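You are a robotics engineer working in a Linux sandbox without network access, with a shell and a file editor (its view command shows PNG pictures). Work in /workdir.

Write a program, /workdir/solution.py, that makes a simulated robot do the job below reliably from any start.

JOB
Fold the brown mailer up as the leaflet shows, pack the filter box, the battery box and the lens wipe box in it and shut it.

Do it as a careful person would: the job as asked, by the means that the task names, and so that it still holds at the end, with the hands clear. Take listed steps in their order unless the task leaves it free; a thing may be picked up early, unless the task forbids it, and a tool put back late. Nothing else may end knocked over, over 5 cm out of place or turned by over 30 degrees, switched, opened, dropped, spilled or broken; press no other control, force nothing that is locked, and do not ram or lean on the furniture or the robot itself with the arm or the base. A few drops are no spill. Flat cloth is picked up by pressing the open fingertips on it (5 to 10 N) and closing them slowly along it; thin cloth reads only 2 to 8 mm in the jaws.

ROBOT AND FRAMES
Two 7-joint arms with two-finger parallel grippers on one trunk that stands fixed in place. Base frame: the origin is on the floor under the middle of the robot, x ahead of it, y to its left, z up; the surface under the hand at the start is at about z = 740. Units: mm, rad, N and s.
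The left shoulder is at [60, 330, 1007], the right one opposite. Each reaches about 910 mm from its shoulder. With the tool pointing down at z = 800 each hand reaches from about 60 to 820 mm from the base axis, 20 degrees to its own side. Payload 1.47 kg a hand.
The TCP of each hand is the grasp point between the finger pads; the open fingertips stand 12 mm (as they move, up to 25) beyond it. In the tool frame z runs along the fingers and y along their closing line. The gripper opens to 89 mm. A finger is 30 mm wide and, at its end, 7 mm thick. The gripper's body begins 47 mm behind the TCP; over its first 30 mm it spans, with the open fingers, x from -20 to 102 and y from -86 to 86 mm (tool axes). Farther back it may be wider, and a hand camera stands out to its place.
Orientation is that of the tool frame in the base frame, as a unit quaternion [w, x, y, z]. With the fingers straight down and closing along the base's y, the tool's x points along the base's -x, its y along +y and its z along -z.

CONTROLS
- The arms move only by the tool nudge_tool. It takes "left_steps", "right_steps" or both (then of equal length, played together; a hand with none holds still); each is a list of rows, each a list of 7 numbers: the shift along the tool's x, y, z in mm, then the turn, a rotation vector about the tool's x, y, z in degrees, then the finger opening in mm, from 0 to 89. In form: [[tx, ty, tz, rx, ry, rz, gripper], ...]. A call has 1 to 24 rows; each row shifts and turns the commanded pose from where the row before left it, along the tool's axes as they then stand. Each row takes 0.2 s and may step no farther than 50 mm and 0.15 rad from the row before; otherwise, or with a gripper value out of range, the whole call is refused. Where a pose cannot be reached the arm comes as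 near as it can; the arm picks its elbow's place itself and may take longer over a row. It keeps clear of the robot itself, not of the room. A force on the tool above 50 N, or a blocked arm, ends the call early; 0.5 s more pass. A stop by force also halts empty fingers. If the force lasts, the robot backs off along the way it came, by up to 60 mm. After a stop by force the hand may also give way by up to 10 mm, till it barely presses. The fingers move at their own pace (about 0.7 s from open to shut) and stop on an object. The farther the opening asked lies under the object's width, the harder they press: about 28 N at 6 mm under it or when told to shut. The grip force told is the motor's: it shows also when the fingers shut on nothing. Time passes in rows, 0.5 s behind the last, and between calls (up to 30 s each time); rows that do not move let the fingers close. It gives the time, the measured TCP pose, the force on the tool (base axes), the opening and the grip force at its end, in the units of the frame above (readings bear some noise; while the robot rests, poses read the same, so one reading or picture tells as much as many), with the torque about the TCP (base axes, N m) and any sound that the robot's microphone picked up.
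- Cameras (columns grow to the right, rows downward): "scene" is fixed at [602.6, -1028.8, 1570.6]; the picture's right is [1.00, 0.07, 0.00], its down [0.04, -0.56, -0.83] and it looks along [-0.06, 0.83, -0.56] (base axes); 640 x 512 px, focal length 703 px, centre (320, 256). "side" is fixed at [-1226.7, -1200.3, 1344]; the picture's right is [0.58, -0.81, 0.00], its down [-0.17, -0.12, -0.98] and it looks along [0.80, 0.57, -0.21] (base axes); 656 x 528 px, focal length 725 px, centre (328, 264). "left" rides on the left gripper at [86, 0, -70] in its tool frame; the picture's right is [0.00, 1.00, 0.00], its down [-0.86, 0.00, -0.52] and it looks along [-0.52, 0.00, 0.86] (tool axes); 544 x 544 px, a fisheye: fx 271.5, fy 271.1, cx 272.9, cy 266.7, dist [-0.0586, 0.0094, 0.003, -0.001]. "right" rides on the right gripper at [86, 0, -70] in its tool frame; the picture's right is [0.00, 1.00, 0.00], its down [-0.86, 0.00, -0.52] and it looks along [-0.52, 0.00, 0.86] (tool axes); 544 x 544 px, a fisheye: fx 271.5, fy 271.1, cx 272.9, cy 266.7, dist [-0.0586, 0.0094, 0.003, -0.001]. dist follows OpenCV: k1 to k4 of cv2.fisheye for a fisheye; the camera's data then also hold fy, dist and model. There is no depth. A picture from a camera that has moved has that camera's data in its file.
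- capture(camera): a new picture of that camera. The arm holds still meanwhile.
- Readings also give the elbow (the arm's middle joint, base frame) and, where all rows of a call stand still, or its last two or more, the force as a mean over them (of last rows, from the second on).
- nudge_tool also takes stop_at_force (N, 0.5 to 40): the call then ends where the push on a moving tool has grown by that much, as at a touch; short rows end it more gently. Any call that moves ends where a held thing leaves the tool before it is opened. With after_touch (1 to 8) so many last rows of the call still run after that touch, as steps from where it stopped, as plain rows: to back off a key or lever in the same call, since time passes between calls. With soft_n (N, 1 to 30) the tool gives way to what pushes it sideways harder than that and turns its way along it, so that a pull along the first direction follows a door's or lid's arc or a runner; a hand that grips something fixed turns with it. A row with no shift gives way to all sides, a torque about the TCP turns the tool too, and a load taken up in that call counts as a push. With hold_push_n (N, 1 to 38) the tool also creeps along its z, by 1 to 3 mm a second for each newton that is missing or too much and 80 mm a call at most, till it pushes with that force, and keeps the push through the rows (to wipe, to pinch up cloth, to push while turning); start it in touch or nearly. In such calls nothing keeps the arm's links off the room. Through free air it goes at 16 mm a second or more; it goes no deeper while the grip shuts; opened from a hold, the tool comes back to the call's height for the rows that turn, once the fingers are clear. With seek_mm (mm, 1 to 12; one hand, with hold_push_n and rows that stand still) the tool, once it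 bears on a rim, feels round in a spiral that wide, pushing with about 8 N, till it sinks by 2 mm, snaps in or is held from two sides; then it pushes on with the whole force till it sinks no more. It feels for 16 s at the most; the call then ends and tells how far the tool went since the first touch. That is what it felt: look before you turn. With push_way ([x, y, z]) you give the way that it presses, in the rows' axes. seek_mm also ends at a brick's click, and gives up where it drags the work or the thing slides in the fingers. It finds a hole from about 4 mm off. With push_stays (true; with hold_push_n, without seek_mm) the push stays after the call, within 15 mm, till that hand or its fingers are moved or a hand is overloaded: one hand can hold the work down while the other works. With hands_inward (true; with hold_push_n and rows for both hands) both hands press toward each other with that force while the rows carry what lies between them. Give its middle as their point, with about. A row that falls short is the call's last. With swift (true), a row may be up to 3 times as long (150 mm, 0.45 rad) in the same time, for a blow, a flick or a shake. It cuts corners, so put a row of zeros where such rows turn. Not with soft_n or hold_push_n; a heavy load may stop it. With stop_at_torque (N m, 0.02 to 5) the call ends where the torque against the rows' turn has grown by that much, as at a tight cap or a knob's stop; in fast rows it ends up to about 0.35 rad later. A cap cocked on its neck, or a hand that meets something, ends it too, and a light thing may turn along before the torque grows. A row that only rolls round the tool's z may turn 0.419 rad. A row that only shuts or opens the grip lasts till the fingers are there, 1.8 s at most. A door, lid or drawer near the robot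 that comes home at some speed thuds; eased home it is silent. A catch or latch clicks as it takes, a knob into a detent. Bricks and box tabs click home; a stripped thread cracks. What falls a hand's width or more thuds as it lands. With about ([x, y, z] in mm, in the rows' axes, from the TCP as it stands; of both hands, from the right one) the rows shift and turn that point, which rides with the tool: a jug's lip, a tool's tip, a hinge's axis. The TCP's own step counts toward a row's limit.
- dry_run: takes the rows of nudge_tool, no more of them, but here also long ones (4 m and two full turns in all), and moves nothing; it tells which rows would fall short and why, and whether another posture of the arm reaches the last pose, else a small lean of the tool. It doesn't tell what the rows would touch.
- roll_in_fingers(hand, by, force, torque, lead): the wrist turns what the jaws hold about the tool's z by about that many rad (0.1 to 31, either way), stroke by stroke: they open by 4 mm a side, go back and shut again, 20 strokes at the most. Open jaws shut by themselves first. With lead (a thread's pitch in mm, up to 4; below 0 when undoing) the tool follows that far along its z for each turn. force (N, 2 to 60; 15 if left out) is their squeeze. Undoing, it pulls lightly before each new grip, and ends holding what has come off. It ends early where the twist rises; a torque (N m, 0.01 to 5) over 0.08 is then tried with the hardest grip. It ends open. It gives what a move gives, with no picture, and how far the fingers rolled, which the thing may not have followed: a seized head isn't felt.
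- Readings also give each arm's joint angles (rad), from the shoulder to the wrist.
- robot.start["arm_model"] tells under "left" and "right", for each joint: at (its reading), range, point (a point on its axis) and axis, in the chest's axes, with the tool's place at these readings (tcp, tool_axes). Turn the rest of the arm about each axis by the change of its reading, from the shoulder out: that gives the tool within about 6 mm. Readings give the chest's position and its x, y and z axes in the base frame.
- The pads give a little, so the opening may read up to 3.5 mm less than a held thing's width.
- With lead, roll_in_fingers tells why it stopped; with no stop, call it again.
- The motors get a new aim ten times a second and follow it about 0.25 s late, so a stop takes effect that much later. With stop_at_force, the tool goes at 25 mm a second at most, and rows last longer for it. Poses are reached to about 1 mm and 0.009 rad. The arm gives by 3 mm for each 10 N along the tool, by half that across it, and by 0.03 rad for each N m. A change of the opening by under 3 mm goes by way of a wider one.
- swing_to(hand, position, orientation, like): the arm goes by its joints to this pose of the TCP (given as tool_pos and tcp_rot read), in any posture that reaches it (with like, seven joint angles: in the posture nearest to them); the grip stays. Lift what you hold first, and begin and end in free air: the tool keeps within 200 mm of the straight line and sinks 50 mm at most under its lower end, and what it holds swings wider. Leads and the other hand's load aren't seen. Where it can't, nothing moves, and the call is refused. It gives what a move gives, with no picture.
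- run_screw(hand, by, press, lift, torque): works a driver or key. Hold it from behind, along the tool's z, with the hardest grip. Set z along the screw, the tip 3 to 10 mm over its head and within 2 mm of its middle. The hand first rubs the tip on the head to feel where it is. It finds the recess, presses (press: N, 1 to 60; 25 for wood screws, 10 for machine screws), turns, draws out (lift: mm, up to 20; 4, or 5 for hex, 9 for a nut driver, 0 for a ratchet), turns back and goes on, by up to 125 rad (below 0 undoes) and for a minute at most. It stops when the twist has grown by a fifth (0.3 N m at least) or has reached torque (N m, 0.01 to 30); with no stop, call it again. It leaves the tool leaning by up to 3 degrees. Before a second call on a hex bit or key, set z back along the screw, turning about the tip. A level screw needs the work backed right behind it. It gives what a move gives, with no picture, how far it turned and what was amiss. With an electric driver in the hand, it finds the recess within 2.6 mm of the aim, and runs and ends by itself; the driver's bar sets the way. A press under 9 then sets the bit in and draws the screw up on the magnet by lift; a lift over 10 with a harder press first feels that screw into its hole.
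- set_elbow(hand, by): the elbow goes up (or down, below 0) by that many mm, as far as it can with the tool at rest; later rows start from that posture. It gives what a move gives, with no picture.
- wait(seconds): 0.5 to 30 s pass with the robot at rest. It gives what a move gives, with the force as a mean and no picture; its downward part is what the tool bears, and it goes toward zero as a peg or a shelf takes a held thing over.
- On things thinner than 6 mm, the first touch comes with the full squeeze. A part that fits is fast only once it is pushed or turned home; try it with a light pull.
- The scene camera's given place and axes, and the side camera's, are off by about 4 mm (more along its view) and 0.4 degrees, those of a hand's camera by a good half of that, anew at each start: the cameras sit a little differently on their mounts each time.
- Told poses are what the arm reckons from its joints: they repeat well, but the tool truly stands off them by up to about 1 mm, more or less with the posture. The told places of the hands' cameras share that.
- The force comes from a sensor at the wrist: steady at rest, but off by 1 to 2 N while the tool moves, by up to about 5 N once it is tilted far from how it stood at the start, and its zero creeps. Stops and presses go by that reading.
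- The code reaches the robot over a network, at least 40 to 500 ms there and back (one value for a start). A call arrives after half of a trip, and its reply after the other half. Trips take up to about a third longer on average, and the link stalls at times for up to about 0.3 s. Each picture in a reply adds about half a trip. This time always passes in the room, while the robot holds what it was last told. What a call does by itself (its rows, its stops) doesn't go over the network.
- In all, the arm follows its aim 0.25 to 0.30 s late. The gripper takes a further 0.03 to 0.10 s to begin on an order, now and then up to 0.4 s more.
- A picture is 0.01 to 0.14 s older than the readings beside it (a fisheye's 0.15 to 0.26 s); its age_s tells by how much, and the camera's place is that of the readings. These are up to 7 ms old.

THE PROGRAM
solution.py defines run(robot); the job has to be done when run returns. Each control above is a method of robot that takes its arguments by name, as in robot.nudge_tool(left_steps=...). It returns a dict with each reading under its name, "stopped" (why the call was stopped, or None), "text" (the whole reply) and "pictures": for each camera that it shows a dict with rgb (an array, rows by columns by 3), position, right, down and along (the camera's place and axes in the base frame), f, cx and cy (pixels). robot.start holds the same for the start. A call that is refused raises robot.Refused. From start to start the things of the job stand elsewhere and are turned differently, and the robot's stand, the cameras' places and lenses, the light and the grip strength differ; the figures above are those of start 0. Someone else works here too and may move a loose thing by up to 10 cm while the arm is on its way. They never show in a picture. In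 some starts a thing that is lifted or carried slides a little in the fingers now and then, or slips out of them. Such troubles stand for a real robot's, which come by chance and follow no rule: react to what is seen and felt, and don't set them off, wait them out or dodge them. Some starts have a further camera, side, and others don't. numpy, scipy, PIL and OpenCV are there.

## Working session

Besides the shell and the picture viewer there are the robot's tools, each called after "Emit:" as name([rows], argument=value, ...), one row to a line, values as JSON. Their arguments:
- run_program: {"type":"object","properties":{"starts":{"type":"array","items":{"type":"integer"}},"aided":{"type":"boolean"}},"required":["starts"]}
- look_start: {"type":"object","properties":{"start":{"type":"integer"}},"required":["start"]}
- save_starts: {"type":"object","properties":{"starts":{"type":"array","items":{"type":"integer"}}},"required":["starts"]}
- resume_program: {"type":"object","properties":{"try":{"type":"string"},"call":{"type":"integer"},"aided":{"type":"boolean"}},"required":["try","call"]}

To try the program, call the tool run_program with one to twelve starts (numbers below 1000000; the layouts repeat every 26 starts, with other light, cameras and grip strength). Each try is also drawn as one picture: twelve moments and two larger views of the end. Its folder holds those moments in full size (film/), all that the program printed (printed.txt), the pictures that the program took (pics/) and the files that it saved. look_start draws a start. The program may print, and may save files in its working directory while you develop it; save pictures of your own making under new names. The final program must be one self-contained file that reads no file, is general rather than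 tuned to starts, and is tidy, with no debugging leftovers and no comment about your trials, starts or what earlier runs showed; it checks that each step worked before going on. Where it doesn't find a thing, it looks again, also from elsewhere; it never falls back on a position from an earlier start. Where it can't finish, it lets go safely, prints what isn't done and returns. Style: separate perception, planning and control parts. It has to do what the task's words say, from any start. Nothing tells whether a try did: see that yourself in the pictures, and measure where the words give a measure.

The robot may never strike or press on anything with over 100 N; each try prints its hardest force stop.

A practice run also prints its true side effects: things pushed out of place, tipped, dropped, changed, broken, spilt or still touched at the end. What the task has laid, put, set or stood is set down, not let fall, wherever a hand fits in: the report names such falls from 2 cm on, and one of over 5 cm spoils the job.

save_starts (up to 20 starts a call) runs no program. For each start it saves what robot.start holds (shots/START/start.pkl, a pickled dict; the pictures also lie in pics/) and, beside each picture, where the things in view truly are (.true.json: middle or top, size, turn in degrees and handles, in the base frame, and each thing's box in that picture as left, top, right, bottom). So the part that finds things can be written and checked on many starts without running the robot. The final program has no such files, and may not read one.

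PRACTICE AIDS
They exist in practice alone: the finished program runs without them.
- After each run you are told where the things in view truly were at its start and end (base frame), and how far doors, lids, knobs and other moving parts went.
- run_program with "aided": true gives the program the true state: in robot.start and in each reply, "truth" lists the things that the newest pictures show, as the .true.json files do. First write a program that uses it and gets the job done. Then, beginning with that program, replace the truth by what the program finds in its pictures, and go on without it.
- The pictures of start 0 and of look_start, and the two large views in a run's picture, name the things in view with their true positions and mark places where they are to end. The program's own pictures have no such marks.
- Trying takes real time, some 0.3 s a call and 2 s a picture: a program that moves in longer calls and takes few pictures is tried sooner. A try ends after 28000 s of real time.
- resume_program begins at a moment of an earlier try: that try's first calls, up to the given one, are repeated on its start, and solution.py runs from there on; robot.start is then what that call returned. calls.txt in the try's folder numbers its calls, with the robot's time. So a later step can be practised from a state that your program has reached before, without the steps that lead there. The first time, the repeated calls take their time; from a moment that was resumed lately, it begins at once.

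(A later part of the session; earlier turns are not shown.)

```bash
cd /workdir; cat src/a_geom.py src/b_model.py src/c_see.py
```

```text
"""Folds the brown mailer, packs the three small boxes in it and shuts it.

Parts: geometry and models, perception, planning, control, and the job itself.
Lengths are in mm, forces in N, angles in degrees (joint angles in rad).
"""
import math
from collections import namedtuple

import cv2
import numpy as np
from scipy.optimize import least_squares
from scipy.spatial.transform import Rotation

# ---------------------------------------------------------------------------
# Geometry
# ---------------------------------------------------------------------------

HANDS = ("left", "right")
SIDE = {"left": -1.0, "right": 1.0}
END = {"front": -1.0, "back": 1.0}
OTHER = {"left": "right", "right": "left"}
X, Y, Z = np.eye(3)


class Trouble(Exception):
    """A step did not work and could not be put right."""


def vec(*values):
    return np.array(values, float)


def unit(v):
    return v / np.linalg.norm(v)


def sin(angle):
    return math.sin(math.radians(angle))


def cos(angle):
    return math.cos(math.radians(angle))


def wrap(angle, period=360.0):
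    return (angle + period / 2) % period - period / 2


def ramp(t, ts, values):
    return float(np.interp(t, ts, values))


def spin(axis, angle):
    """Rotation matrix about a unit axis."""
    x, y, z = axis
    k = np.array([[0, -z, y], [z, 0, -x], [-y, x, 0]])
    return np.eye(3) + sin(angle) * k + (1 - cos(angle)) * k @ k


def pose(position=(0, 0, 0), rotation=None):
    m = np.eye(4)
    m[:3, 3] = position
    if rotation is not None:
        m[:3, :3] = rotation
    return m


def about(point, axis, angle):
    """The motion that turns space about a line."""
    r = spin(axis, angle)
    return pose(np.asarray(point) - r @ point, r)


def inverse(m):
    return pose(-m[:3, :3].T @ m[:3, 3], m[:3, :3].T)


def carry(m, points):
    return np.asarray(points, float) @ m[:3, :3].T + m[:3, 3]


def rotvec(r):
    return Rotation.from_matrix(r).as_rotvec()


def blend(a, b, t):
    turn = Rotation.from_rotvec(t * rotvec(a[:3, :3].T @ b[:3, :3])).as_matrix()
    return pose(a[:3, 3] + t * (b[:3, 3] - a[:3, 3]), a[:3, :3] @ turn)


def apart(a, b):
    """Distance and angle between two poses."""
    return (float(np.linalg.norm(a[:3, 3] - b[:3, 3])),
            math.degrees(np.linalg.norm(rotvec(a[:3, :3].T @ b[:3, :3]))))


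def flat_pose(x, y, yaw, z):
    return pose((x, y, z), spin(Z, yaw))


def yaw_of(m):
    return math.degrees(math.atan2(m[1, 0], m[0, 0]))


# ---------------------------------------------------------------------------
# Models: the mailer, the gripper, the arm
# ---------------------------------------------------------------------------
# The mailer's frame lies on the table under the middle of its floor: x toward its
# right side wall, y toward its lid.

TABLE_TOP = 740.0
OPEN = 89.0
LEVER = 200.0
CARD = 3.0
MID = CARD / 2
FLOOR_X, FLOOR_Y, WALL = 98.3, 61.5, 63.0
EAR_X, EAR_END = 95.0, 151.5
ROLL_X, INNER_X, INNER_END = 161.5, 168.3, 229.5
LID_Y, TUCK_Y, TUCK_END = 124.4, 244.2, 301.0
WING_X, WING_END = 87.0, 141.0
RIM = 66.2

Item = namedtuple("Item", "width length height")
ITEMS = {"battery box": Item(44.0, 64.0, 22.0), "lens wipe box": Item(48.0, 68.0, 18.0),
         "filter box": Item(54.0, 54.0, 17.0)}


def mirrored(points):
    return [(-x, y) for x, y in reversed(points)]


def build_panels():
    """name: (parent, point on the crease, its axis, outline when flat)."""
    notch = [(11 * cos(a), -LID_Y + 11 * sin(a)) for a in (180, 135, 90, 45, 0)]
    tuck = [(83, TUCK_Y), (83, 283), (80.5, 292), (74, 298.5), (65, TUCK_END)]
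    panels = {
        "floor": (None, None, None, [(-FLOOR_X, -FLOOR_Y), (FLOOR_X, -FLOOR_Y),
                                     (FLOOR_X, FLOOR_Y), (-FLOOR_X, FLOOR_Y)]),
        "front": ("floor", (0, -FLOOR_Y), -X, [(-EAR_X, -FLOOR_Y), (-EAR_X, -LID_Y), *notch,
                                               (EAR_X, -LID_Y), (EAR_X, -FLOOR_Y)]),
        "back": ("floor", (0, FLOOR_Y), X, [(-EAR_X, FLOOR_Y), (EAR_X, FLOOR_Y),
                                            (EAR_X, LID_Y), (-EAR_X, LID_Y)]),
        "lid": ("back", (0, LID_Y), X, [(-WING_X, LID_Y), (WING_X, LID_Y),
                                        (WING_X, TUCK_Y), (-WING_X, TUCK_Y)]),
        "tuck": ("lid", (0, TUCK_Y), X, tuck + mirrored(tuck)),
    }
    ear = [(EAR_X, 63.5), (148, 64), (EAR_END, 68), (EAR_END, 107), (127, 120), (EAR_X, 123)]
    wing = [(WING_X, 126), (100, 129), (112, 138), (124, 152), (WING_END, 180),
            (WING_END, 219), (WING_X, 237)]
    right = {
        "back ear": ("back", EAR_X, ear),
        "front ear": ("front", EAR_X, [(x, -y) for x, y in reversed(ear)]),
        "wing": ("lid", WING_X, wing),
        "outer": ("floor", FLOOR_X, [(FLOOR_X, -62.5), (ROLL_X, -62.5), (ROLL_X, 62.5), (FLOOR_X, 62.5)]),
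        "top": ("{} outer", ROLL_X, [(ROLL_X, -58.5), (INNER_X, -58.5), (INNER_X, 58.5), (ROLL_X, 58.5)]),
        "inner": ("{} top", INNER_X, [(INNER_X, -58.5), (INNER_END, -55.3), (INNER_END, 55.3), (INNER_X, 58.5)]),
    }
    for hand, s in SIDE.items():
        for name, (parent, x, outline) in right.items():
            panels[f"{hand} {name}"] = (parent.format(hand), (s * x, 0), -s * Y,
                                        outline if s > 0 else mirrored(outline))
    return panels


PANELS = build_panels()


def panel_pose(name, folds):
    """The motion that takes a panel from flat to where these crease angles put it."""
    parent, point, axis, _ = PANELS[name]
    if parent is None:
        return np.eye(4)
    return panel_pose(parent, folds) @ about(vec(*point, MID), axis, folds.get(name, 0.0))


def tip_reach(opening):
    """How far the fingertips stand beyond the TCP."""
    return math.sqrt(55.0 ** 2 - (opening / 2 - 9.0) ** 2) - 30.0


def finger_thickness(above_tip):
    return 7.0 + 0.42 * above_tip


class Arm:
    """Kinematics of one arm, in the base frame."""

    def __init__(self, start, hand):
        model = start["arm_model"][hand]
        chest = pose(start["chest position"], np.array(start["chest axes"], float).T)
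        self.zero = np.array(model["at"])
        self.low, self.high = np.array(model["range"]).T
        self.points = carry(chest, model["point"])
        self.axes = np.array([unit(chest[:3, :3] @ a) for a in model["axis"]])
        turn = Rotation.from_matrix(np.array(model["tool_axes"]).T).as_matrix()
        self.tool = chest @ pose(model["tcp"], turn)

    def forward(self, joints):
        """The tool's pose, the joints' places and their axes."""
        m, points, axes = np.eye(4), [], []
        for point, axis, turn in zip(self.points, self.axes, np.degrees(joints - self.zero)):
            points.append(m[:3, :3] @ point + m[:3, 3])
            axes.append(m[:3, :3] @ axis)
            m = m @ about(point, axis, turn)
        return m @ self.tool, np.array(points), np.array(axes)

    def reach(self, joints):
        """The tool's pose, the joints' places, and how the joints move the tool."""
        tool, points, axes = self.forward(joints)
        return tool, points, np.vstack([np.cross(axes, tool[:3, 3] - points).T, LEVER * axes.T])

    def solve(self, goal, joints, rounds=40):
        """The nearest joint angles that reach a pose, and by how much they miss it."""
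        joints = np.array(joints, float)
        for _ in range(rounds):
            tool, _, jac = self.reach(joints)
            miss = np.r_[goal[:3, 3] - tool[:3, 3], LEVER * rotvec(goal[:3, :3] @ tool[:3, :3].T)]
            if np.linalg.norm(miss) < 0.3:
                break
            step = jac.T @ np.linalg.solve(jac @ jac.T + 25 * np.eye(6), miss)
            joints = np.clip(joints + step * min(1.0, 0.4 / np.abs(step).max()), self.low, self.high)
        return joints, float(np.linalg.norm(miss))

# ---------------------------------------------------------------------------
# Perception
# ---------------------------------------------------------------------------

CARDBOARD = "mailer"
# Weights of red, green and blue that bring a thing out against the table.
TINTS = {CARDBOARD: (1.0, 0.0, -1.0), "lens wipe box": (1.0, -1.0, 0.0),
         "battery box": (-1.0, 0.0, 1.0), "filter box": (-1.0, 1.0, 0.0)}


class Lens:
    """Where a hand camera stands and how it draws."""

    def __init__(self, picture):
        self.place = np.array(picture["position"], float)
        self.axes = np.array([picture["right"], picture["down"], picture["along"]], float)
        self.focal = vec(picture["f"], picture.get("fy", picture["f"]))
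        self.centre = vec(picture["cx"], picture["cy"])
        self.bend = [*picture["dist"][::-1], 1.0] if picture.get("model") == "fisheye" else None

    def project(self, points, error=None):
        """Pixels of points, for a camera that sits askew by error (a shift in mm, a turn in degrees)."""
        seen = (points - self.place) @ self.axes.T
        if error is not None:
            seen = seen + error[:3] + np.cross(np.radians(error[3:]), seen)
        off_axis = np.hypot(seen[..., 0], seen[..., 1]) + 1e-9
        angle = np.arctan2(off_axis, seen[..., 2])
        radius = np.tan(np.minimum(angle, 1.5)) if self.bend is None else angle * np.polyval(self.bend, angle ** 2)
        return self.centre + self.focal * seen[..., :2] * (radius / off_axis)[..., None]


def sample(image, pixels):
    pixels = np.asarray(pixels, np.float32)
    return cv2.remap(image, pixels[..., 0], pixels[..., 1], cv2.INTER_LINEAR)


class View:
    """One picture, its colours given as multiples of the table's."""

    def __init__(self, hand, picture, error):
        self.hand, self.lens, self.error = hand, Lens(picture), error
        rgb = np.asarray(picture["rgb"], np.float32) + 2.0
        rows, columns = np.indices(rgb.shape[:2])
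        across, down = (columns - self.lens.centre[0]) / self.lens.focal[0], (rows - self.lens.centre[1]) / self.lens.focal[1]
        fingers = (down > 0.15) & (np.abs(across) > 0.27) | (down > 0.5)
        self.clear = ((np.hypot(across, down) < 1.04) & ~fingers).astype(np.float32)
        spots = self.project(TABLE.points(10))
        colours = sample(rgb, spots)[sample(self.clear, spots) > 0.99]
        warmth = colours[:, 0] / colours[:, 2]
        self.rgb = rgb / np.median(colours[warmth <= np.percentile(warmth, 50)], axis=0)

    def project(self, points):
        return self.lens.project(points, self.error)

    def tint(self, thing):
        return self.rgb @ np.float32(TINTS[thing])

    def mask(self, thing):
        """The pixels that have a thing's colour."""
        red, green, blue = np.moveaxis(np.log(cv2.GaussianBlur(self.rgb, (0, 0), 0.8)), 2, 0)
        found = {CARDBOARD: (red - blue > 0.27) & (green - blue > 0.4 * (red - blue)) & (red > green),
                 "lens wipe box": (red - green > 0.45) & (green - blue < 0.3 * (red - blue)),
                 "battery box": (blue - red > 0.4) & (blue > green),
                 "filter box": (green - red > 0.25) & (green > blue)}[thing]
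        return found * self.clear


class Area(namedtuple("Area", "x0 x1 y0 y1 z")):
    """A level rectangle; its maps have a row for each x and a column for each y."""

    def points(self, step):
        x, y = np.meshgrid(np.arange(self.x0, self.x1, step), np.arange(self.y0, self.y1, step), indexing="ij")
        return np.dstack([x, y, np.full(x.shape, self.z)])


TABLE = Area(150.0, 1000.0, -700.0, 700.0, TABLE_TOP)
```

```bash
cd /workdir; cat src/d_plan.py
```

```text
# ---------------------------------------------------------------------------
# Planning
# ---------------------------------------------------------------------------
# A path is a list of (tool pose, opening). Paths for the mailer are in the mailer's frame.

CRUISE = 330.0
ELBOW_LIMIT, ELBOW_HEIGHT, NIMBLE = 385.0, 1100.0, 60.0


def tool_pose(tip, back, camera, opening=0.0):
    """The tool with the middle between its fingertips at tip and its body toward back."""
    z = -unit(back)
    x = unit(camera - z * (camera @ z))
    return pose(tip - z * tip_reach(opening), np.column_stack([x, np.cross(z, x), z]))


def shifted(m, shift):
    return pose(m[:3, 3] + shift, m[:3, :3])


def resting(m):
    """The pose raised until the corners of the shut fingertips are as high as their middle was."""
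    return shifted(m, (15 * abs(m[2, 0]) + 5 * abs(m[2, 1])) * Z)


def drawn_back(m, distance):
    return shifted(m, -distance * m[:3, 2])


def upright(m, height):
    """The pose over this one at that height, with the tool pointing down."""
    axis = np.cross(m[:3, 2], -Z)
    lean = math.degrees(math.atan2(np.linalg.norm(axis), -m[2, 2]))
    turn = spin(unit(axis), lean) if lean > 1e-3 else np.eye(3)
    return pose((m[0, 3], m[1, 3], height), turn @ m[:3, :3])


def steps_along(poses, step=60.0, turn=15.0):
    dense = [poses[0]]
    for goal in poses[1:]:
        begin = dense[-1]
        distance, angle = apart(begin, goal)
        count = round(max(distance / step, angle / turn))
        dense += [blend(begin, goal, i / count) for i in range(1, count + 1)]
    return dense


def strain(arm, joints, poses, enough=math.inf):
    """How badly an arm that starts at these joint angles would follow the poses."""
    worst = 0.0
    for goal in poses:
        after, miss = arm.solve(goal, joints, 12)
        margin = np.minimum(after - arm.low, arm.high - after).min()
        _, links, jac = arm.reach(after)
        worst = max(worst, miss + 10 * max(0.0, 0.3 - margin)
                    + 0.05 * max(0.0, links[2:, 1].max() - ELBOW_LIMIT)
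                    + 0.02 * max(0.0, ELBOW_HEIGHT - links[3, 2])
                    + 4 * max(0.0, np.abs(after - joints).max() - 0.4)
                    + 0.08 * max(0.0, NIMBLE - np.linalg.svd(jac, compute_uv=False)[-1])
                    + 0.2 * abs(after[2]) + 0.2 * max(0.0, abs(after[4]) - 1.5))
        if worst >= enough:
            break
        joints = after
    return worst


def best_posture(arm, poses):
    """Joint angles at the first pose from which the arm follows the rest best, and their strain."""
    poses, tried, best, cost = steps_along(poses), [], None, math.inf
    away = poses[0][:3, 3] - arm.points[0]
    for twist in (0.0, -0.5, 0.5, -1.0, 1.0):
        for wrist in ((0.0, 1.3), (1.5, -0.8), (-1.5, -0.8)):
            for roll in (-2.0, 0.0, 2.0):
                seed = [math.atan2(away[1], away[0]) - twist, 0.5, twist, 1.9, *wrist, roll]
                joints, miss = arm.solve(poses[0], seed, 25)
                if miss < 1.0 and all(np.abs(joints - known).max() > 0.15 for known in tried):
                    tried.append(joints)
                    effort = strain(arm, joints, poses, cost)
                    if effort < cost:
                        best, cost = joints, effort
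    return best, cost


class Crease:
    """A crease seen along its axis: places and tool poses at a radius and an angle from it."""

    def __init__(self, name, folds=None, along=0.0):
        parent, point, axis, outline = PANELS[name]
        out = np.cross(Z, axis)
        self.reach = max((vec(*corner, 0) - vec(*point, 0)) @ out for corner in outline)
        m = panel_pose(parent, folds or {})
        self.point = carry(m, vec(*point, MID) + along * np.abs(axis))
        self.axis, self.out, self.up = (m[:3, :3] @ v for v in (axis, out, Z))

    def heading(self, angle):
        return cos(angle) * self.out + sin(angle) * self.up

    def at(self, radius, angle):
        return self.point + radius * self.heading(angle)

    def tool(self, tip, angle, camera, opening):
        return tool_pose(tip, self.heading(angle), camera, opening), opening

    def finger(self, tip, angle, camera, opening):
        """The tool with the pad of its outer finger ending at tip."""
        return self.tool(tip + self.heading(angle + 90) * opening / 2, angle, camera, opening)


LIFT_OPENING = 40.0
LIFT_LEAN = 82.0
OVERLAP = 19.0


def lifting_path(crease, camera, drop):
    """Raises a flat panel by the friction of a pad that bears on its edge, and lets it spring back."""
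    stops = [(-5, 5), (-5, 15), (-4.5, 30), (-4, 45), (-3.5, 60), (-3, 72), (-2, 55), (10, 42)]
    return [crease.finger(crease.at(crease.reach + r, a) - drop * Z, LIFT_LEAN, camera, LIFT_OPENING)
            for r, a in stops]


def shovel_path(crease, camera, lean):
    """Gets the outer finger under a slightly raised panel and takes it up until both lie parallel."""
    def under(angle, depth, gap):
        edge = crease.at(crease.reach, angle) - gap * crease.heading(lean + 90)
        return crease.finger(edge - depth * crease.heading(lean), lean, camera, LIFT_OPENING)
    return [under(33, -10, 13), under(33, OVERLAP - 3, 11), under(35, OVERLAP, 0),
            under((35 + lean) / 2, OVERLAP, 0), under(lean, OVERLAP, 0)]


def ear_grasp(wall, wall_angle, ear_angle, opening=0.0):
    """The right hand on a wall's right ear, slanted so that it keeps off the table."""
    end, ear = END[wall], f"right {wall} ear"
    flat = tool_pose(vec(EAR_X + 36, end * (FLOOR_Y + 32), MID), vec(cos(29), end * sin(29), 0), end * Y, opening)
    return panel_pose(ear, {wall: wall_angle, ear: ear_angle}) @ flat, opening


def wall_path(wall):
    """Overbends a wall by its ear, which has to lie flat by the time the wall is upright."""
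    up = [(angle, ramp(angle, (0, 90), (60, 0))) for angle in (10, 20, 30, 45, 60, 75, 90, 105, 120, 138)]
    down = [(115, 0), (90, 0), (82, 12)]
    return [ear_grasp(wall, *angles) for angles in up], [ear_grasp(wall, *angles) for angles in down]


def ear_path(hand, wall):
    """Sweeps an ear inward with the shut fingers, low down and from under the lid's wing."""
    mirror = vec(SIDE[hand], END[wall], 1)
    inward = -0.25 if wall == "back" else -0.05
    stops = [((146, 92), (0.75, 0.3)), ((146, 60), (0.8, 0.1)), ((133, 40), (0.75, 0.6 * inward)),
             ((113, 29), (0.55, inward)), ((94, 29), (0.3, inward)), ((80, 41), (0.2, inward))]
    path = [(tool_pose(mirror * (*tip, 20), mirror * (*lean, 1), mirror * X), 0.0) for tip, lean in stops]
    return [(drawn_back(path[0][0], 70), 0.0)] + path, path[-2:-5:-1]


def squaring_path(hand):
    """A finger on the top edge of each ear draws the front and the back wall upright."""
    side = SIDE[hand]
    stops = [(100, 66), (68, 66), (63, 58), (60, 50), (57, 42), (54, 34), (51, 28), (38, 28)]
    return [(tool_pose(vec(side * 98, 0, z), vec(0, -0.06, 1), side * X, opening), opening) for z, opening in stops]


def roll_folds(hand, outer, top, inner):
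    return {f"{hand} outer": outer, f"{hand} top": top, f"{hand} inner": inner}


def inner_grasp(hand, outer, inner, opening=0.0):
    side = SIDE[hand]
    flat = tool_pose(vec(side * (INNER_END - OVERLAP), 0, MID), side * X, Y, opening)
    return panel_pose(f"{hand} inner", roll_folds(hand, outer, 8, inner)) @ flat, opening


def side_path(hand):
    """Stands an outer wall up by its inner wall."""
    up = [(15, 54), (30, 41), (45, 28), (60, 16), (72, 7), (82, 0)]
    return [inner_grasp(hand, *angles) for angles in up], [inner_grasp(hand, *a) for a in ((65, 14), (48, 28))]


def straddle(hand, inner, outer, height, tilt=30.0):
    """The tool over a side wall, its pads this far out and their lowest corners this high.

    It leans to the front, so that its palm can press on the wall."""
    tip = vec(SIDE[hand] * (inner + outer) / 2, 12, height + 15 * sin(tilt))
    return tool_pose(tip, vec(0, -sin(tilt), cos(tilt)), -Y, outer - inner), outer - inner


def roll_path(hand):
    """One finger pushes the inner wall over, the other backs the outer wall, and they close on both."""
    over = [(228, 288, 135, 0), (228, 288, 85, 0), (150, 210, 85, 0), (100, 160, 88, 10), (62, 125, 86, 20),
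            (55, 125, 73), (55.5, 120, 65), (57, 110, 58), (60, 101, 51), (64, 100, 45)]
    down = [(68, 100, 40), (72, 100, 35), (76, 100, 30), (80, 100, 26), (85, 100, 24), (90, 100, 23)]
    return [straddle(hand, *stop) for stop in over], [straddle(hand, *stop) for stop in down]


def wall_hold(wall):
    return resting(tool_pose(vec(-20, END[wall] * (FLOOR_Y + 22), CARD), Z, -X))


def floor_hold(hand):
    side = SIDE[hand]
    return resting(tool_pose(vec(side * 34, -9, CARD), vec(side * sin(5), -0.03, 1), -Y))


def rim_hold(hand):
    """The shut fingers on the back part of a side wall, leaning away from the lid."""
    side = SIDE[hand]
    return tool_pose(vec(side * 108.2, 36, RIM - 2.7), vec(side * sin(18), 0, cos(18)), side * X)


HANDOVER = 46.0


def lid_folds(lid, **more):
    return {"front": 90, "back": 90, "lid": lid, **more}


def wing_grasp(hand, lid, wing, opening=0.0):
    side, name = SIDE[hand], f"{hand} wing"
    flat = tool_pose(vec(side * (WING_X + 30), LID_Y + 85, MID), vec(side * sin(13), cos(13), 0), -side * X, opening)
    return panel_pose(name, {**lid_folds(lid), name: wing}) @ flat, opening


def wing_path(hand):
    """Turns a wing in, and lowers the lid by it until the side wall keeps it in."""
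    grasp, opening = wing_grasp(hand, 0, 0, 44)
    stops = [(0, 15), (0, 30), (0, 45), (0, 60), (0, 75), (0, 88), (0, 98), (10, 98), (20, 98), (30, 97), (38, 94), (HANDOVER, 89)]
    return ([(drawn_back(grasp, 50), opening), (grasp, opening)], [wing_grasp(hand, *stop) for stop in stops])


def tuck_grasp(hand, lid, tuck, opening=0.0):
    side = SIDE[hand]
    flat = tool_pose(vec(side * 66, TUCK_Y + 40, MID), side * X, -Y, opening)
    return panel_pose("tuck", lid_folds(lid, tuck=tuck)) @ flat, opening


def tuck_path(hand):
    """Takes the tuck flap from the side, sets the lid's crease by it and then bends it down."""
    grasp, opening = tuck_grasp(hand, HANDOVER, 0, 50)
    lower = [(55, 0), (65, 0), (75, 0), (84, 0)]
    bend = [(74, 10), (65, 25), (58, 40), (54, 55), (52, 70), (52, 81)]
    return ([(drawn_back(grasp, 90), opening), (grasp, opening)],
            *([tuck_grasp(hand, *stop) for stop in stops] for stops in (lower, bend, [(54, 52)])))


def corner_grasp(hand, lid, tuck, on_lid, on_tuck, off=0.0):
    """One fingertip on the lid and one on the tuck flap, this far from the crease between them."""
    folds = lid_folds(lid, tuck=tuck)
    rear = carry(panel_pose("lid", folds), vec(0, TUCK_Y - on_lid, -off))
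    front = carry(panel_pose("tuck", folds), vec(0, TUCK_Y + on_tuck, -off))
    opening = float(np.linalg.norm(front - rear))
    return tool_pose((rear + front) / 2, np.cross(front - rear, X), SIDE[hand] * X, opening), opening


def closing_path(hand):
    """Lowers the lid while the tuck flap is bent in far enough to pass behind the front wall."""
    stops = [(48, 45, 20, 48, 8), (56, 50, 26, 47), (56, 68, 40, 44), (56, 84, 52, 40), (56, 100, 55, 37),
             (57, 114, 55, 33), (64, 114, 55, 33), (72, 113, 55, 27), (78, 90, 52, 16), (84, 50, 48, 8), (89, 0, 45, -8)]
    return [corner_grasp(hand, *stop) for stop in stops]


# Where each item is set down in the mailer, where it is then pushed to, and how it is gripped.
# The square one goes in last, between the others and in front of them, where the fingers have room.
Slot = namedtuple("Slot", "x y pushed_to grip_at tilt")
SLOTS = {"lens wipe box": Slot(14, 19, 54.5, 0, 13), "battery box": Slot(-26, 21, -56.5, 0, 13),
         "filter box": Slot(-2, -19, None, -17, 0)}
CARRY = 90.0


def item_grasp(name):
    """The tool in the item's frame."""
    slot = SLOTS[name]
    tip = vec(0, slot.grip_at, 5.5 + 15 * sin(slot.tilt))
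    return tool_pose(tip, vec(0, -sin(slot.tilt), cos(slot.tilt)), -Y, ITEMS[name].width)


def carrying_path(name, item):
    """The item's poses from where it lies to its slot, round the upright lid."""
    slot = SLOTS[name]
    over = pose((slot.x, slot.y, CARRY))
    lifted = shifted(item, CARRY * Z)
    before = pose((slot.x, -25, CARRY))
    if item[1, 3] < -25:
        return [item, lifted, before, over]
    beside = pose((math.copysign(max(260.0, abs(item[0, 3])), item[0, 3]), -25, CARRY), blend(lifted, over, 0.5)[:3, :3])
    return [item, lifted, beside, before, over]


def pushing_path(name):
    """The shut fingers slide an item from the middle of the mailer to its side."""
    slot = SLOTS[name]
    side = math.copysign(1.0, slot.pushed_to)
    behind = side * (ITEMS[name].width / 2 + finger_thickness(ITEMS[name].height - 7))

    def at(x, z):
        return resting(tool_pose(vec(x - behind, slot.y, z), vec(0, -sin(slot.tilt), cos(slot.tilt)), -Y)), 0.0
    low, high = CARD + 8, CARD + 40
    return ([at(slot.x - 5 * side, high), at(slot.x - 5 * side, low)], [at(slot.pushed_to, low)],
            [at(slot.pushed_to - 8 * side, low), at(slot.pushed_to - 8 * side, CARRY)])
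```

```bash
cd /workdir; cat src/e_control.py; cat dev/hook.py; cat dev/build.sh
```

```text
# ---------------------------------------------------------------------------
# Control
# ---------------------------------------------------------------------------

SLIPPED = "left the tool"


class Body:
    """The two arms: their readings, and moves given as tool poses in the base frame."""

    def __init__(self, robot):
        self.robot = robot
        self.reading = robot.start
        self.clicks = 0
        self.pressed = {}
        self.arms = {hand: Arm(robot.start, hand) for hand in HANDS}
        self.aim = {hand: self.pose(hand) for hand in HANDS}
        self.opening = {hand: min(OPEN, self.width(hand)) for hand in HANDS}

    def pose(self, hand):
        w, x, y, z = self.reading[hand + "_tcp_rot"]
        return pose(self.reading[hand + "_tool_pos"], Rotation.from_quat([x, y, z, w]).as_matrix())

    def force(self, hand):
        return np.array(self.reading[hand + "_force"], float)

    def torque(self, hand):
        return np.array(self.reading[hand + "_torque"], float)

    def width(self, hand):
        return float(self.reading[hand + "_width"])

    def joints(self, hand):
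        return np.array(self.reading[hand + "_joint angles"], float)

    def picture(self, camera):
        return Camera(self.robot.capture(camera=camera)["pictures"][camera])

    def take(self, reading):
        self.reading = reading
        self.clicks += str(reading.get("heard") or "").count("click")

    def wait(self, seconds=0.5):
        self.take(self.robot.wait(seconds=seconds))

    def rows(self, paths, step, turn):
        """Cuts the paths (hand: [(pose, opening), ...]) into rows that are played together."""
        rows = {hand: [] for hand in paths}
        for stops in zip(*paths.values()):
            gaps = [apart(self.aim[hand], goal) for hand, (goal, _) in zip(paths, stops)]
            count = max(1, math.ceil(max(max(d / step, a / turn) for d, a in gaps) - 1e-6))
            for hand, (goal, opening) in zip(paths, stops):
                begin = self.aim[hand]
                if opening is not None:
                    self.opening[hand] = float(min(OPEN, max(0.0, opening)))
                for i in range(1, count + 1):
                    now = blend(begin, goal, i / count)
                    change = inverse(self.aim[hand]) @ now
                    rows[hand].append([*map(float, change[:3, 3]),
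                                       *map(float, np.degrees(rotvec(change[:3, :3]))), self.opening[hand]])
                    self.aim[hand] = now
        return rows

    def move(self, paths, step=40.0, turn=8.0, **options):
        """Plays the paths. Returns why the move was stopped, or None."""
        rows = self.rows(paths, step, turn)
        count = len(next(iter(rows.values())))
        size = math.ceil(count / math.ceil(count / 24))
        for first in range(0, count, size):
            steps = {hand + "_steps": rows[hand][first:first + size] for hand in rows}
            self.take(self.robot.nudge_tool(**steps, **options))
            if self.reading["stopped"]:
                break
        if self.reading["stopped"] or "hold_push_n" in options:
            for hand in paths:
                self.aim[hand] = self.pose(hand)
        return self.reading["stopped"]

    def go(self, hand, path, **options):
        """A move of one hand that is not meant to be stopped."""
        self.together({hand: path}, **options)

    def together(self, paths, **options):
        stopped = self.move(paths, **options)
        if stopped:
            raise Trouble(f"a move was stopped: {stopped}")

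    def work(self, hand, path, **options):
        """A move in which card may come and go between the fingers."""
        for stop in path:
            for _ in range(4):
                stopped = self.move({hand: [stop]}, **options)
                if not stopped:
                    break
                if SLIPPED not in stopped:
                    raise Trouble(f"a move was stopped: {stopped}")

    def touch(self, hand, goal, force=3.0, step=2.0):
        """Moves toward a pose until the hand feels something. Tells whether it did."""
        return bool(self.move({hand: [(goal, None)]}, step=step, stop_at_force=force))

    def grip(self, hand, opening):
        self.work(hand, [(self.aim[hand], opening)])

    def settle(self, hand):
        """Lets the tool give way until it sits square on what it grips."""
        self.move({hand: [(self.aim[hand], None)] * 10}, soft_n=3)
        self.aim[hand] = self.pose(hand)

    def load(self, hand, force, free, floor):
        """Steps straight down until the tool bears this much more than when free, or gets as low as floor."""
        for _ in range(24):
            push = self.force(hand) - free
            if push[2] > force - 1.5 or self.pose(hand)[2, 3] < floor:
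                break
            step = 0.35 * push * (1, 1, 0) - min(4.0, 0.5 * (force - push[2])) * Z
            self.work(hand, [(shifted(self.aim[hand], step), None)], step=2)
            self.job.note("load", self.width(hand), self.force(hand) - free, self.pose(hand)[2, 3] - 740)

    def press(self, hand, force):
        """From a touch, presses straight down and keeps it up. The arm would give outward under the load."""
        inward = unit((self.arms[hand].points[0] - self.aim[hand][:3, 3]) * (1, 1, 0))
        self.pressed[hand] = force * (0.27 * inward - 0.5 * Z)
        self.go(hand, [(shifted(self.aim[hand], self.pressed[hand]), None)], step=3)
        self.bear_down(hand, force, 4, push_stays=True)

    def unpress(self, hand):
        if hand in self.pressed:
            self.work(hand, [(shifted(self.aim[hand], -self.pressed.pop(hand)), None)], step=3)

    def bear_down(self, hand, force, rows, **options):
        self.move({hand: [(self.aim[hand], None)] * rows}, hold_push_n=force,
                push_way=[float(v) for v in -self.aim[hand][2, :3]], **options)

    def swing(self, hand, goal, joints):
        x, y, z, w = Rotation.from_matrix(goal[:3, :3]).as_quat()
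        self.reading = self.robot.swing_to(hand=hand, position=[float(v) for v in goal[:3, 3]],
                                           orientation=[float(v) for v in (w, x, y, z)],
                                           like=[float(v) for v in joints])
        self.aim[hand] = self.pose(hand)
        if self.reading["stopped"]:
            raise Trouble(f"a swing was stopped: {self.reading['stopped']}")



np.set_printoptions(suppress=True, precision=1, linewidth=200)
AB={'left':'L','right':'R','front':'f','back':'b','inner':'in','outer':'out','wall':'','lid':'lid','tuck':'tuck','flap':'','ear':'e','wing':'w','top':'top'}
def angles(truth):
    o=[]
    for t in truth or []:
        if 'now' in t and abs(t['now'])>0.9: o.append(''.join(AB[x] for x in t['name'].split()[2:])+'=%.0f'%t['now'])
        if t['name']=='brown mailer': o.append('~%d,%d,%d y%.0f'%(*t['centre'],t['yaw'])+(' t%.0f'%t['tilt'] if t['tilt'] else ''))
    return ' '.join(sorted(o))
_seen={}
def _note(self,tag,*v):
    out=[]
    for a in angles(self.body.reading.get('truth')).replace(' y','_y').replace(' t0','').split():
        k=a.split('=')[0] if '=' in a else '~'
        if _seen.get(k)!=a: out.append(a)
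        _seen[k]=a
    print('%5.1f'%self.body.reading['time'],tag,*[np.round(x,1) if not isinstance(x,str) else x for x in v],'|',*out)
Job.note=_note
def shot(job,*cams):
    for c in cams or ('scene',):
        r=job.body.robot.capture(camera=c); print('   pic',c,angles(r.get('truth')))
def true_folds(truth):
    f={}
    for t in truth:
        if 'now' in t:
            n=t['name'][13:].replace(' wall top',' top').replace(' wall','').replace('lid wing','wing').replace(' flap','')
            f[n]=t['now']
    return f
def true_frame(truth):
    """mailer frame from the rounded truth"""
    m=[t for t in truth if t['name']=='brown mailer'][0]
    f=true_folds(truth); P=[((0,0,0),m['centre'])]
    for t,n in zip([t for t in truth if 'now' in t],f):
        if n in('front','back','left outer','right outer') or (n.split()[-1] in('top','inner') and n.split()[0]+' outer' in f):
            P.append((carry(panel_pose(PANELS[n][0],f),vec(*PANELS[n][1],MID)),t['pivot']))
    a=np.array([p for p,_ in P],float); b=np.array([p for _,p in P],float)
    r=least_squares(lambda v:np.r_[(carry(flat_pose(*v,740),a)-b)[:,:2].ravel(),v[2]-m['yaw']],[*m['centre'][:2],m['yaw']]).x
    return flat_pose(*r,740)
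def refresh(job,cam='scene'):
    t=job.body.robot.capture(camera=cam)['truth']; print('   ',angles(t)); job.frame=true_frame(t); job.folds.update(true_folds(t))
def begin(robot):
    job=Job(robot); job.frame=true_frame(robot.start['truth']); job.folds=true_folds(robot.start['truth']); return job

_STD=('time','chest','truth','left_tool_pos','right_tool_pos','left_tcp_rot','right_tcp_rot','left_force','right_force','left_mean','right_mean','left_torque','right_torque','left_width','right_width','left_finger','right_finger','left_joint','right_joint','left_elbow','right_elbow','left_still','right_still','left joints allow','right joints allow')
class _Spy:
    def __init__(s,r): s._r=r; s.start=r.start; s.Refused=r.Refused
    def __getattr__(s,n):
        f=getattr(s._r,n)
        def g(*a,**k):
            r=f(*a,**k)
            if n!='capture':
                for l in r['text'].split('\n'):
                    if l.strip() and not l.startswith(_STD) and 'stop_at_force' not in k: print('   >>',l[:150])
            return r
        return g
_init=Body.__init__
def _inited(self,robot): _init(self,_Spy(robot))
Body.__init__=_inited

def true_items(job):
    t=job.body.robot.capture(camera='scene')['truth']; o={}
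    for x in t:
        if x['name'] in ITEMS:
            o[x['name']]=flat_pose(*x['centre'][:2],x['yaw'],740); m=inverse(job.frame)@o[x['name']]
            print('    ',x['name'],m[:2,3],'z',x['centre'][2],'yaw %.0f'%wrap(yaw_of(m),180),'tilt',x['tilt'])
    return o
#!/bin/bash
# build.sh [experiment]  -> solution.py
cd /workdir
if [ -z "$1" ]; then cat src/[a-z]_*.py > solution.py; else cat src/[a-z]_*.py dev/hook.py dev/$1.py > solution.py; fi
python3 -c "compile(open('/workdir/solution.py').read(),'s','exec')"
```

```bash
cd /workdir; cat src/f_job.py
```

```text
# ---------------------------------------------------------------------------
# The job
# ---------------------------------------------------------------------------

class Job:
    def __init__(self, robot):
        self.body = Body(robot)
        self.frame = None
        self.body.job = self
        self.folds = {}

    def placed(self, path):
        return [(self.frame @ m, opening) for m, opening in path]

    def go(self, hand, path, **options):
        self.body.go(hand, self.placed(path), **options)

    def where(self, hand):
        return inverse(self.frame) @ self.body.aim[hand]

    def felt(self, hand):
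        return self.frame[:3, :3].T @ self.body.force(hand)

    def come(self, hand, path):
        """Brings a hand over the path's first pose, in a posture that suits the whole path."""
        path = self.placed([(upright(path[0][0], CRUISE), path[0][1])] + path)
        joints, cost = best_posture(self.body.arms[hand], [m for m, _ in path])
        if cost > 6.0:
            raise Trouble(f"the {hand} arm does not reach its work")
        self.body.swing(hand, path[0][0], joints)
        self.body.opening[hand] = path[0][1]

    def rise(self, hand, distance=60.0):
        self.body.unpress(hand)
        away = drawn_back(self.where(hand), distance)
        self.go(hand, [(away, None), (upright(away, CRUISE), None)])

    def park(self, hand):
        goal = pose((330, -SIDE[hand] * 300, self.frame[2, 3] + CRUISE), spin(Z, 180) @ np.diag([-1.0, 1, -1]))
        self.body.swing(hand, goal, best_posture(self.body.arms[hand], [goal])[0])

    def hold(self, hand, spot, force=24.0):
        """Presses the mailer on the table with the shut fingers."""
        self.come(hand, [(spot, 0.0)])
        self.go(hand, [(shifted(spot, 100 * Z), 0.0), (shifted(spot, 6 * Z), 0.0)])
        free = self.body.force(hand)
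        if not self.body.touch(hand, self.frame @ shifted(spot, -6 * Z)):
            raise Trouble("the mailer is not under the hand")
        self.note("touched", self.where(hand)[:3, 3] - spot[:3, 3])
        self.body.press(hand, force)
        self.note("held", self.where(hand)[:3, 3] - spot[:3, 3], self.body.force(hand) - free)

    def lift(self, hand, crease, camera, pin, then):
        """Raises a flat panel by its edge. The path that is to follow decides the posture."""
        def at(beyond, drop):
            tip = crease.at(crease.reach + beyond, 0) - drop * Z
            return crease.finger(tip, LIFT_LEAN, camera, LIFT_OPENING)
        self.come(hand, [at(8, 0)] + then)
        self.go(hand, [at(8, -90), at(8, -6)])
        free = self.felt(hand)
        self.body.touch(hand, self.frame @ at(8, 7)[0])
        drop = at(8, 0)[0][2, 3] - self.where(hand)[2, 3] + 0.7
        self.go(hand, [at(8, drop), at(-5, drop)], step=3)
        for _ in range(3):
            push = (self.felt(hand) - free) @ crease.out
            self.note("lift", drop, self.felt(hand) - free, self.felt(OTHER[hand]))
            if abs(push - pin) < 1.5:
                break
            crease.point += crease.out * (push - pin) / 2.0
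            self.go(hand, [at(-5, drop)], step=3)
        path = lifting_path(crease, camera, drop)
        self.go(hand, path[:3], step=4)
        self.note("lifting", self.felt(hand) - free)
        self.go(hand, path[3:6], step=4)
        self.note("lifting", self.felt(hand) - free)
        self.go(hand, path[6:], step=6)
        self.note("lifted")

    def overbend(self, hand, there, back, seconds=5.0):
        """Holds a crease bent past its mark until it has taken the fold, and eases it back."""
        self.go(hand, there, step=10, turn=5)
        self.body.wait(seconds)
        self.note("peak", self.felt(hand))
        self.go(hand, back, step=10, turn=5)

    def raise_wall(self, wall):
        end = END[wall]
        crease = Crease(f"right {wall} ear", along=end * (FLOOR_Y + 26))
        there, back = wall_path(wall)
        self.hold("left", wall_hold(wall))
        self.lift("right", crease, end * Y, 8.0, there)
        self.go("right", shovel_path(crease, end * Y, 60) + [ear_grasp(wall, 0, 60, LIFT_OPENING)], step=8)
        self.body.grip("right", 0)
        self.note("grasp", self.body.width("right"))
        self.rise("left")
        self.park("left")
        self.overbend("right", there, back, 6.0)
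        self.body.grip("right", 30)
        self.rise("right")
        self.note("risen")

    def hold_floor(self, hand):
        self.hold(hand, floor_hold(hand))

    def hold_ears(self, hand):
        path = squaring_path(hand)
        self.come(hand, path)
        self.go(hand, path[:2])
        for stop in path[2:-1]:
            self.go(hand, [stop], step=1.5)
            self.note("square", self.body.width(hand), self.felt(hand))
        if not self.body.touch(hand, self.frame @ path[-1][0], 4.0):
            raise Trouble("the ears are not under the hand")
        self.note("touched", self.where(hand)[:3, 3], self.felt(hand))
        self.body.press(hand, 12.0)
        self.note("held", self.where(hand)[:3, 3], self.felt(hand))

    def fold_ear(self, hand, wall):
        there, back = ear_path(hand, wall)
        self.come(hand, there)
        self.go(hand, there[:2])
        for stop in there[2:]:
            self.go(hand, [stop], step=8)
            self.note("ear", self.felt(hand))
        self.body.wait(4)
        self.go(hand, back, step=10)
        self.rise(hand)
        self.note("ear done")

    def raise_side(self, hand):
        crease = Crease(f"{hand} inner")
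        there, back = side_path(hand)
        self.lift(hand, crease, Y, 9.0, there)
        self.go(hand, shovel_path(crease, Y, 75) + [inner_grasp(hand, 0, 67, LIFT_OPENING)], step=8)
        self.body.grip(hand, 0)
        self.note("grasp", self.body.width(hand), self.felt(hand))
        self.overbend(hand, there, back, 3.0)
        self.body.grip(hand, 30)
        self.note("open", self.felt(hand))
        self.rise(hand)
        self.note("risen")

    def roll_side(self, hand):
        body = self.body
        over, down = roll_path(hand)
        self.come(hand, over + down)
        self.go(hand, over[:2])
        self.go(hand, over[2:], step=8, turn=4)
        self.note("over", self.felt(hand))
        free, clicks = body.force(hand), body.clicks
        if self.ease:
            body.work(OTHER[hand], [(shifted(body.aim[OTHER[hand]], self.ease * Z), None)], step=2)
        self.note("eased", self.felt(OTHER[hand]))
        body.work(hand, self.placed(down), step=4, turn=4)
        body.grip(hand, 0)
        self.note("pinch", body.width(hand), self.felt(hand))
        body.settle(hand)
        self.note("soft", body.width(hand), self.felt(hand), self.where(hand)[:3, 3])
        body.grip(hand, 6.5)
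        body.load(hand, 39, free, (self.frame @ straddle(hand, 90, 100, 4)[0])[2, 3])
        body.wait(3)
        self.note("pressed", body.clicks - clicks, self.felt(hand))
        body.work(hand, [(body.pose(hand), None)], step=3)
        self.note("unloaded", self.felt(hand))
        if body.clicks == clicks:
            raise Trouble("no click")
        body.grip(hand, 30)
        self.rise(hand)
        self.note("rolled")

    def fold_wings(self):
        body = self.body
        paths = {hand: wing_path(hand) for hand in HANDS}
        for hand in HANDS:
            self.come(hand, paths[hand][0] + paths[hand][1])
        body.together({hand: self.placed(paths[hand][0]) for hand in HANDS}, step=25)
        body.together({hand: [(body.aim[hand], 0.0)] for hand in HANDS})
        self.note("wings held", [body.width(hand) for hand in HANDS], *[self.felt(hand) for hand in HANDS])
        for k in range(len(paths["left"][1])):
            body.together({hand: self.placed(paths[hand][1][k:k + 1]) for hand in HANDS}, step=6, turn=4)
            self.note("wings", *[self.felt(hand) for hand in HANDS])

    def let_go(self, hand):
        self.body.grip(hand, 24)
        self.note("let go")
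        self.rise(hand, 70)
        self.note("risen")

    def fold_tuck(self, hand):
        reach, lower, bend, back = tuck_path(hand)
        self.let_go(hand)
        self.come(hand, reach + lower + bend)
        self.go(hand, reach, step=25)
        self.body.grip(hand, 0)
        self.note("tuck held", self.body.width(hand), self.felt(hand))
        self.let_go(OTHER[hand])
        self.hold(OTHER[hand], rim_hold(OTHER[hand]), 14.0)
        self.overbend(hand, lower, bend[:1])
        self.overbend(hand, bend[1:], back)
        self.let_go(hand)

    def shut_lid(self, hand):
        path = closing_path(hand)
        self.come(hand, path)
        self.go(hand, path[:1])
        for stop in path[1:]:
            self.body.work(hand, self.placed([stop]), step=4, turn=3)
            self.note("shut", self.body.width(hand), self.felt(hand))

    def pack(self, name, item):
        body, size, slot, grasp = self.body, ITEMS[name], SLOTS[name], item_grasp(name)
        item = inverse(self.frame) @ item
        hand = "right" if item[0, 3] > 0 else "left"
        options = []
        for turn in range(0, 360, 90 if size.width == size.length else 180):
            path = [m @ grasp for m in carrying_path(name, item @ pose(rotation=spin(Z, turn)))]
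            cost = best_posture(body.arms[hand], [self.frame @ m for m in [upright(path[0], CRUISE)] + path])[1]
            options.append((cost + 0.002 * apart(path[0], path[-1])[1], turn, path))
        self.note("options", [o[0] for o in options])
        path = min(options)[2]
        self.come(hand, [(m, OPEN) for m in path])
        self.go(hand, [(path[1], OPEN)])
        self.go(hand, [(path[0], OPEN)], step=20)
        free = self.felt(hand)
        body.grip(hand, size.width - 6)
        self.note("gripped", body.width(hand), self.felt(hand) - free)
        self.go(hand, [(path[1], None)], step=20)
        body.wait()
        self.note("lifted", body.width(hand), self.felt(hand) - free)
        self.go(hand, [(m, None) for m in path[2:]], step=30, turn=8)
        down = pose((slot.x, slot.y, CARD)) @ grasp
        self.go(hand, [(shifted(down, 8 * Z), None)], step=15)
        body.touch(hand, self.frame @ shifted(down, -2 * Z))
        self.note("set down", self.where(hand)[:3, 3] - down[:3, 3])
        body.grip(hand, size.width + 9)
        self.go(hand, [(shifted(down, 45 * Z), None)], step=15)
        if slot.pushed_to is not None:
            behind, push, away = pushing_path(name)
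            body.grip(hand, 0)
            self.go(hand, behind, step=15)
            self.go(hand, push, step=4)
            self.note("pushed", self.felt(hand))
            self.go(hand, away, step=15)
        self.rise(hand, 90)
        self.park(hand)
```

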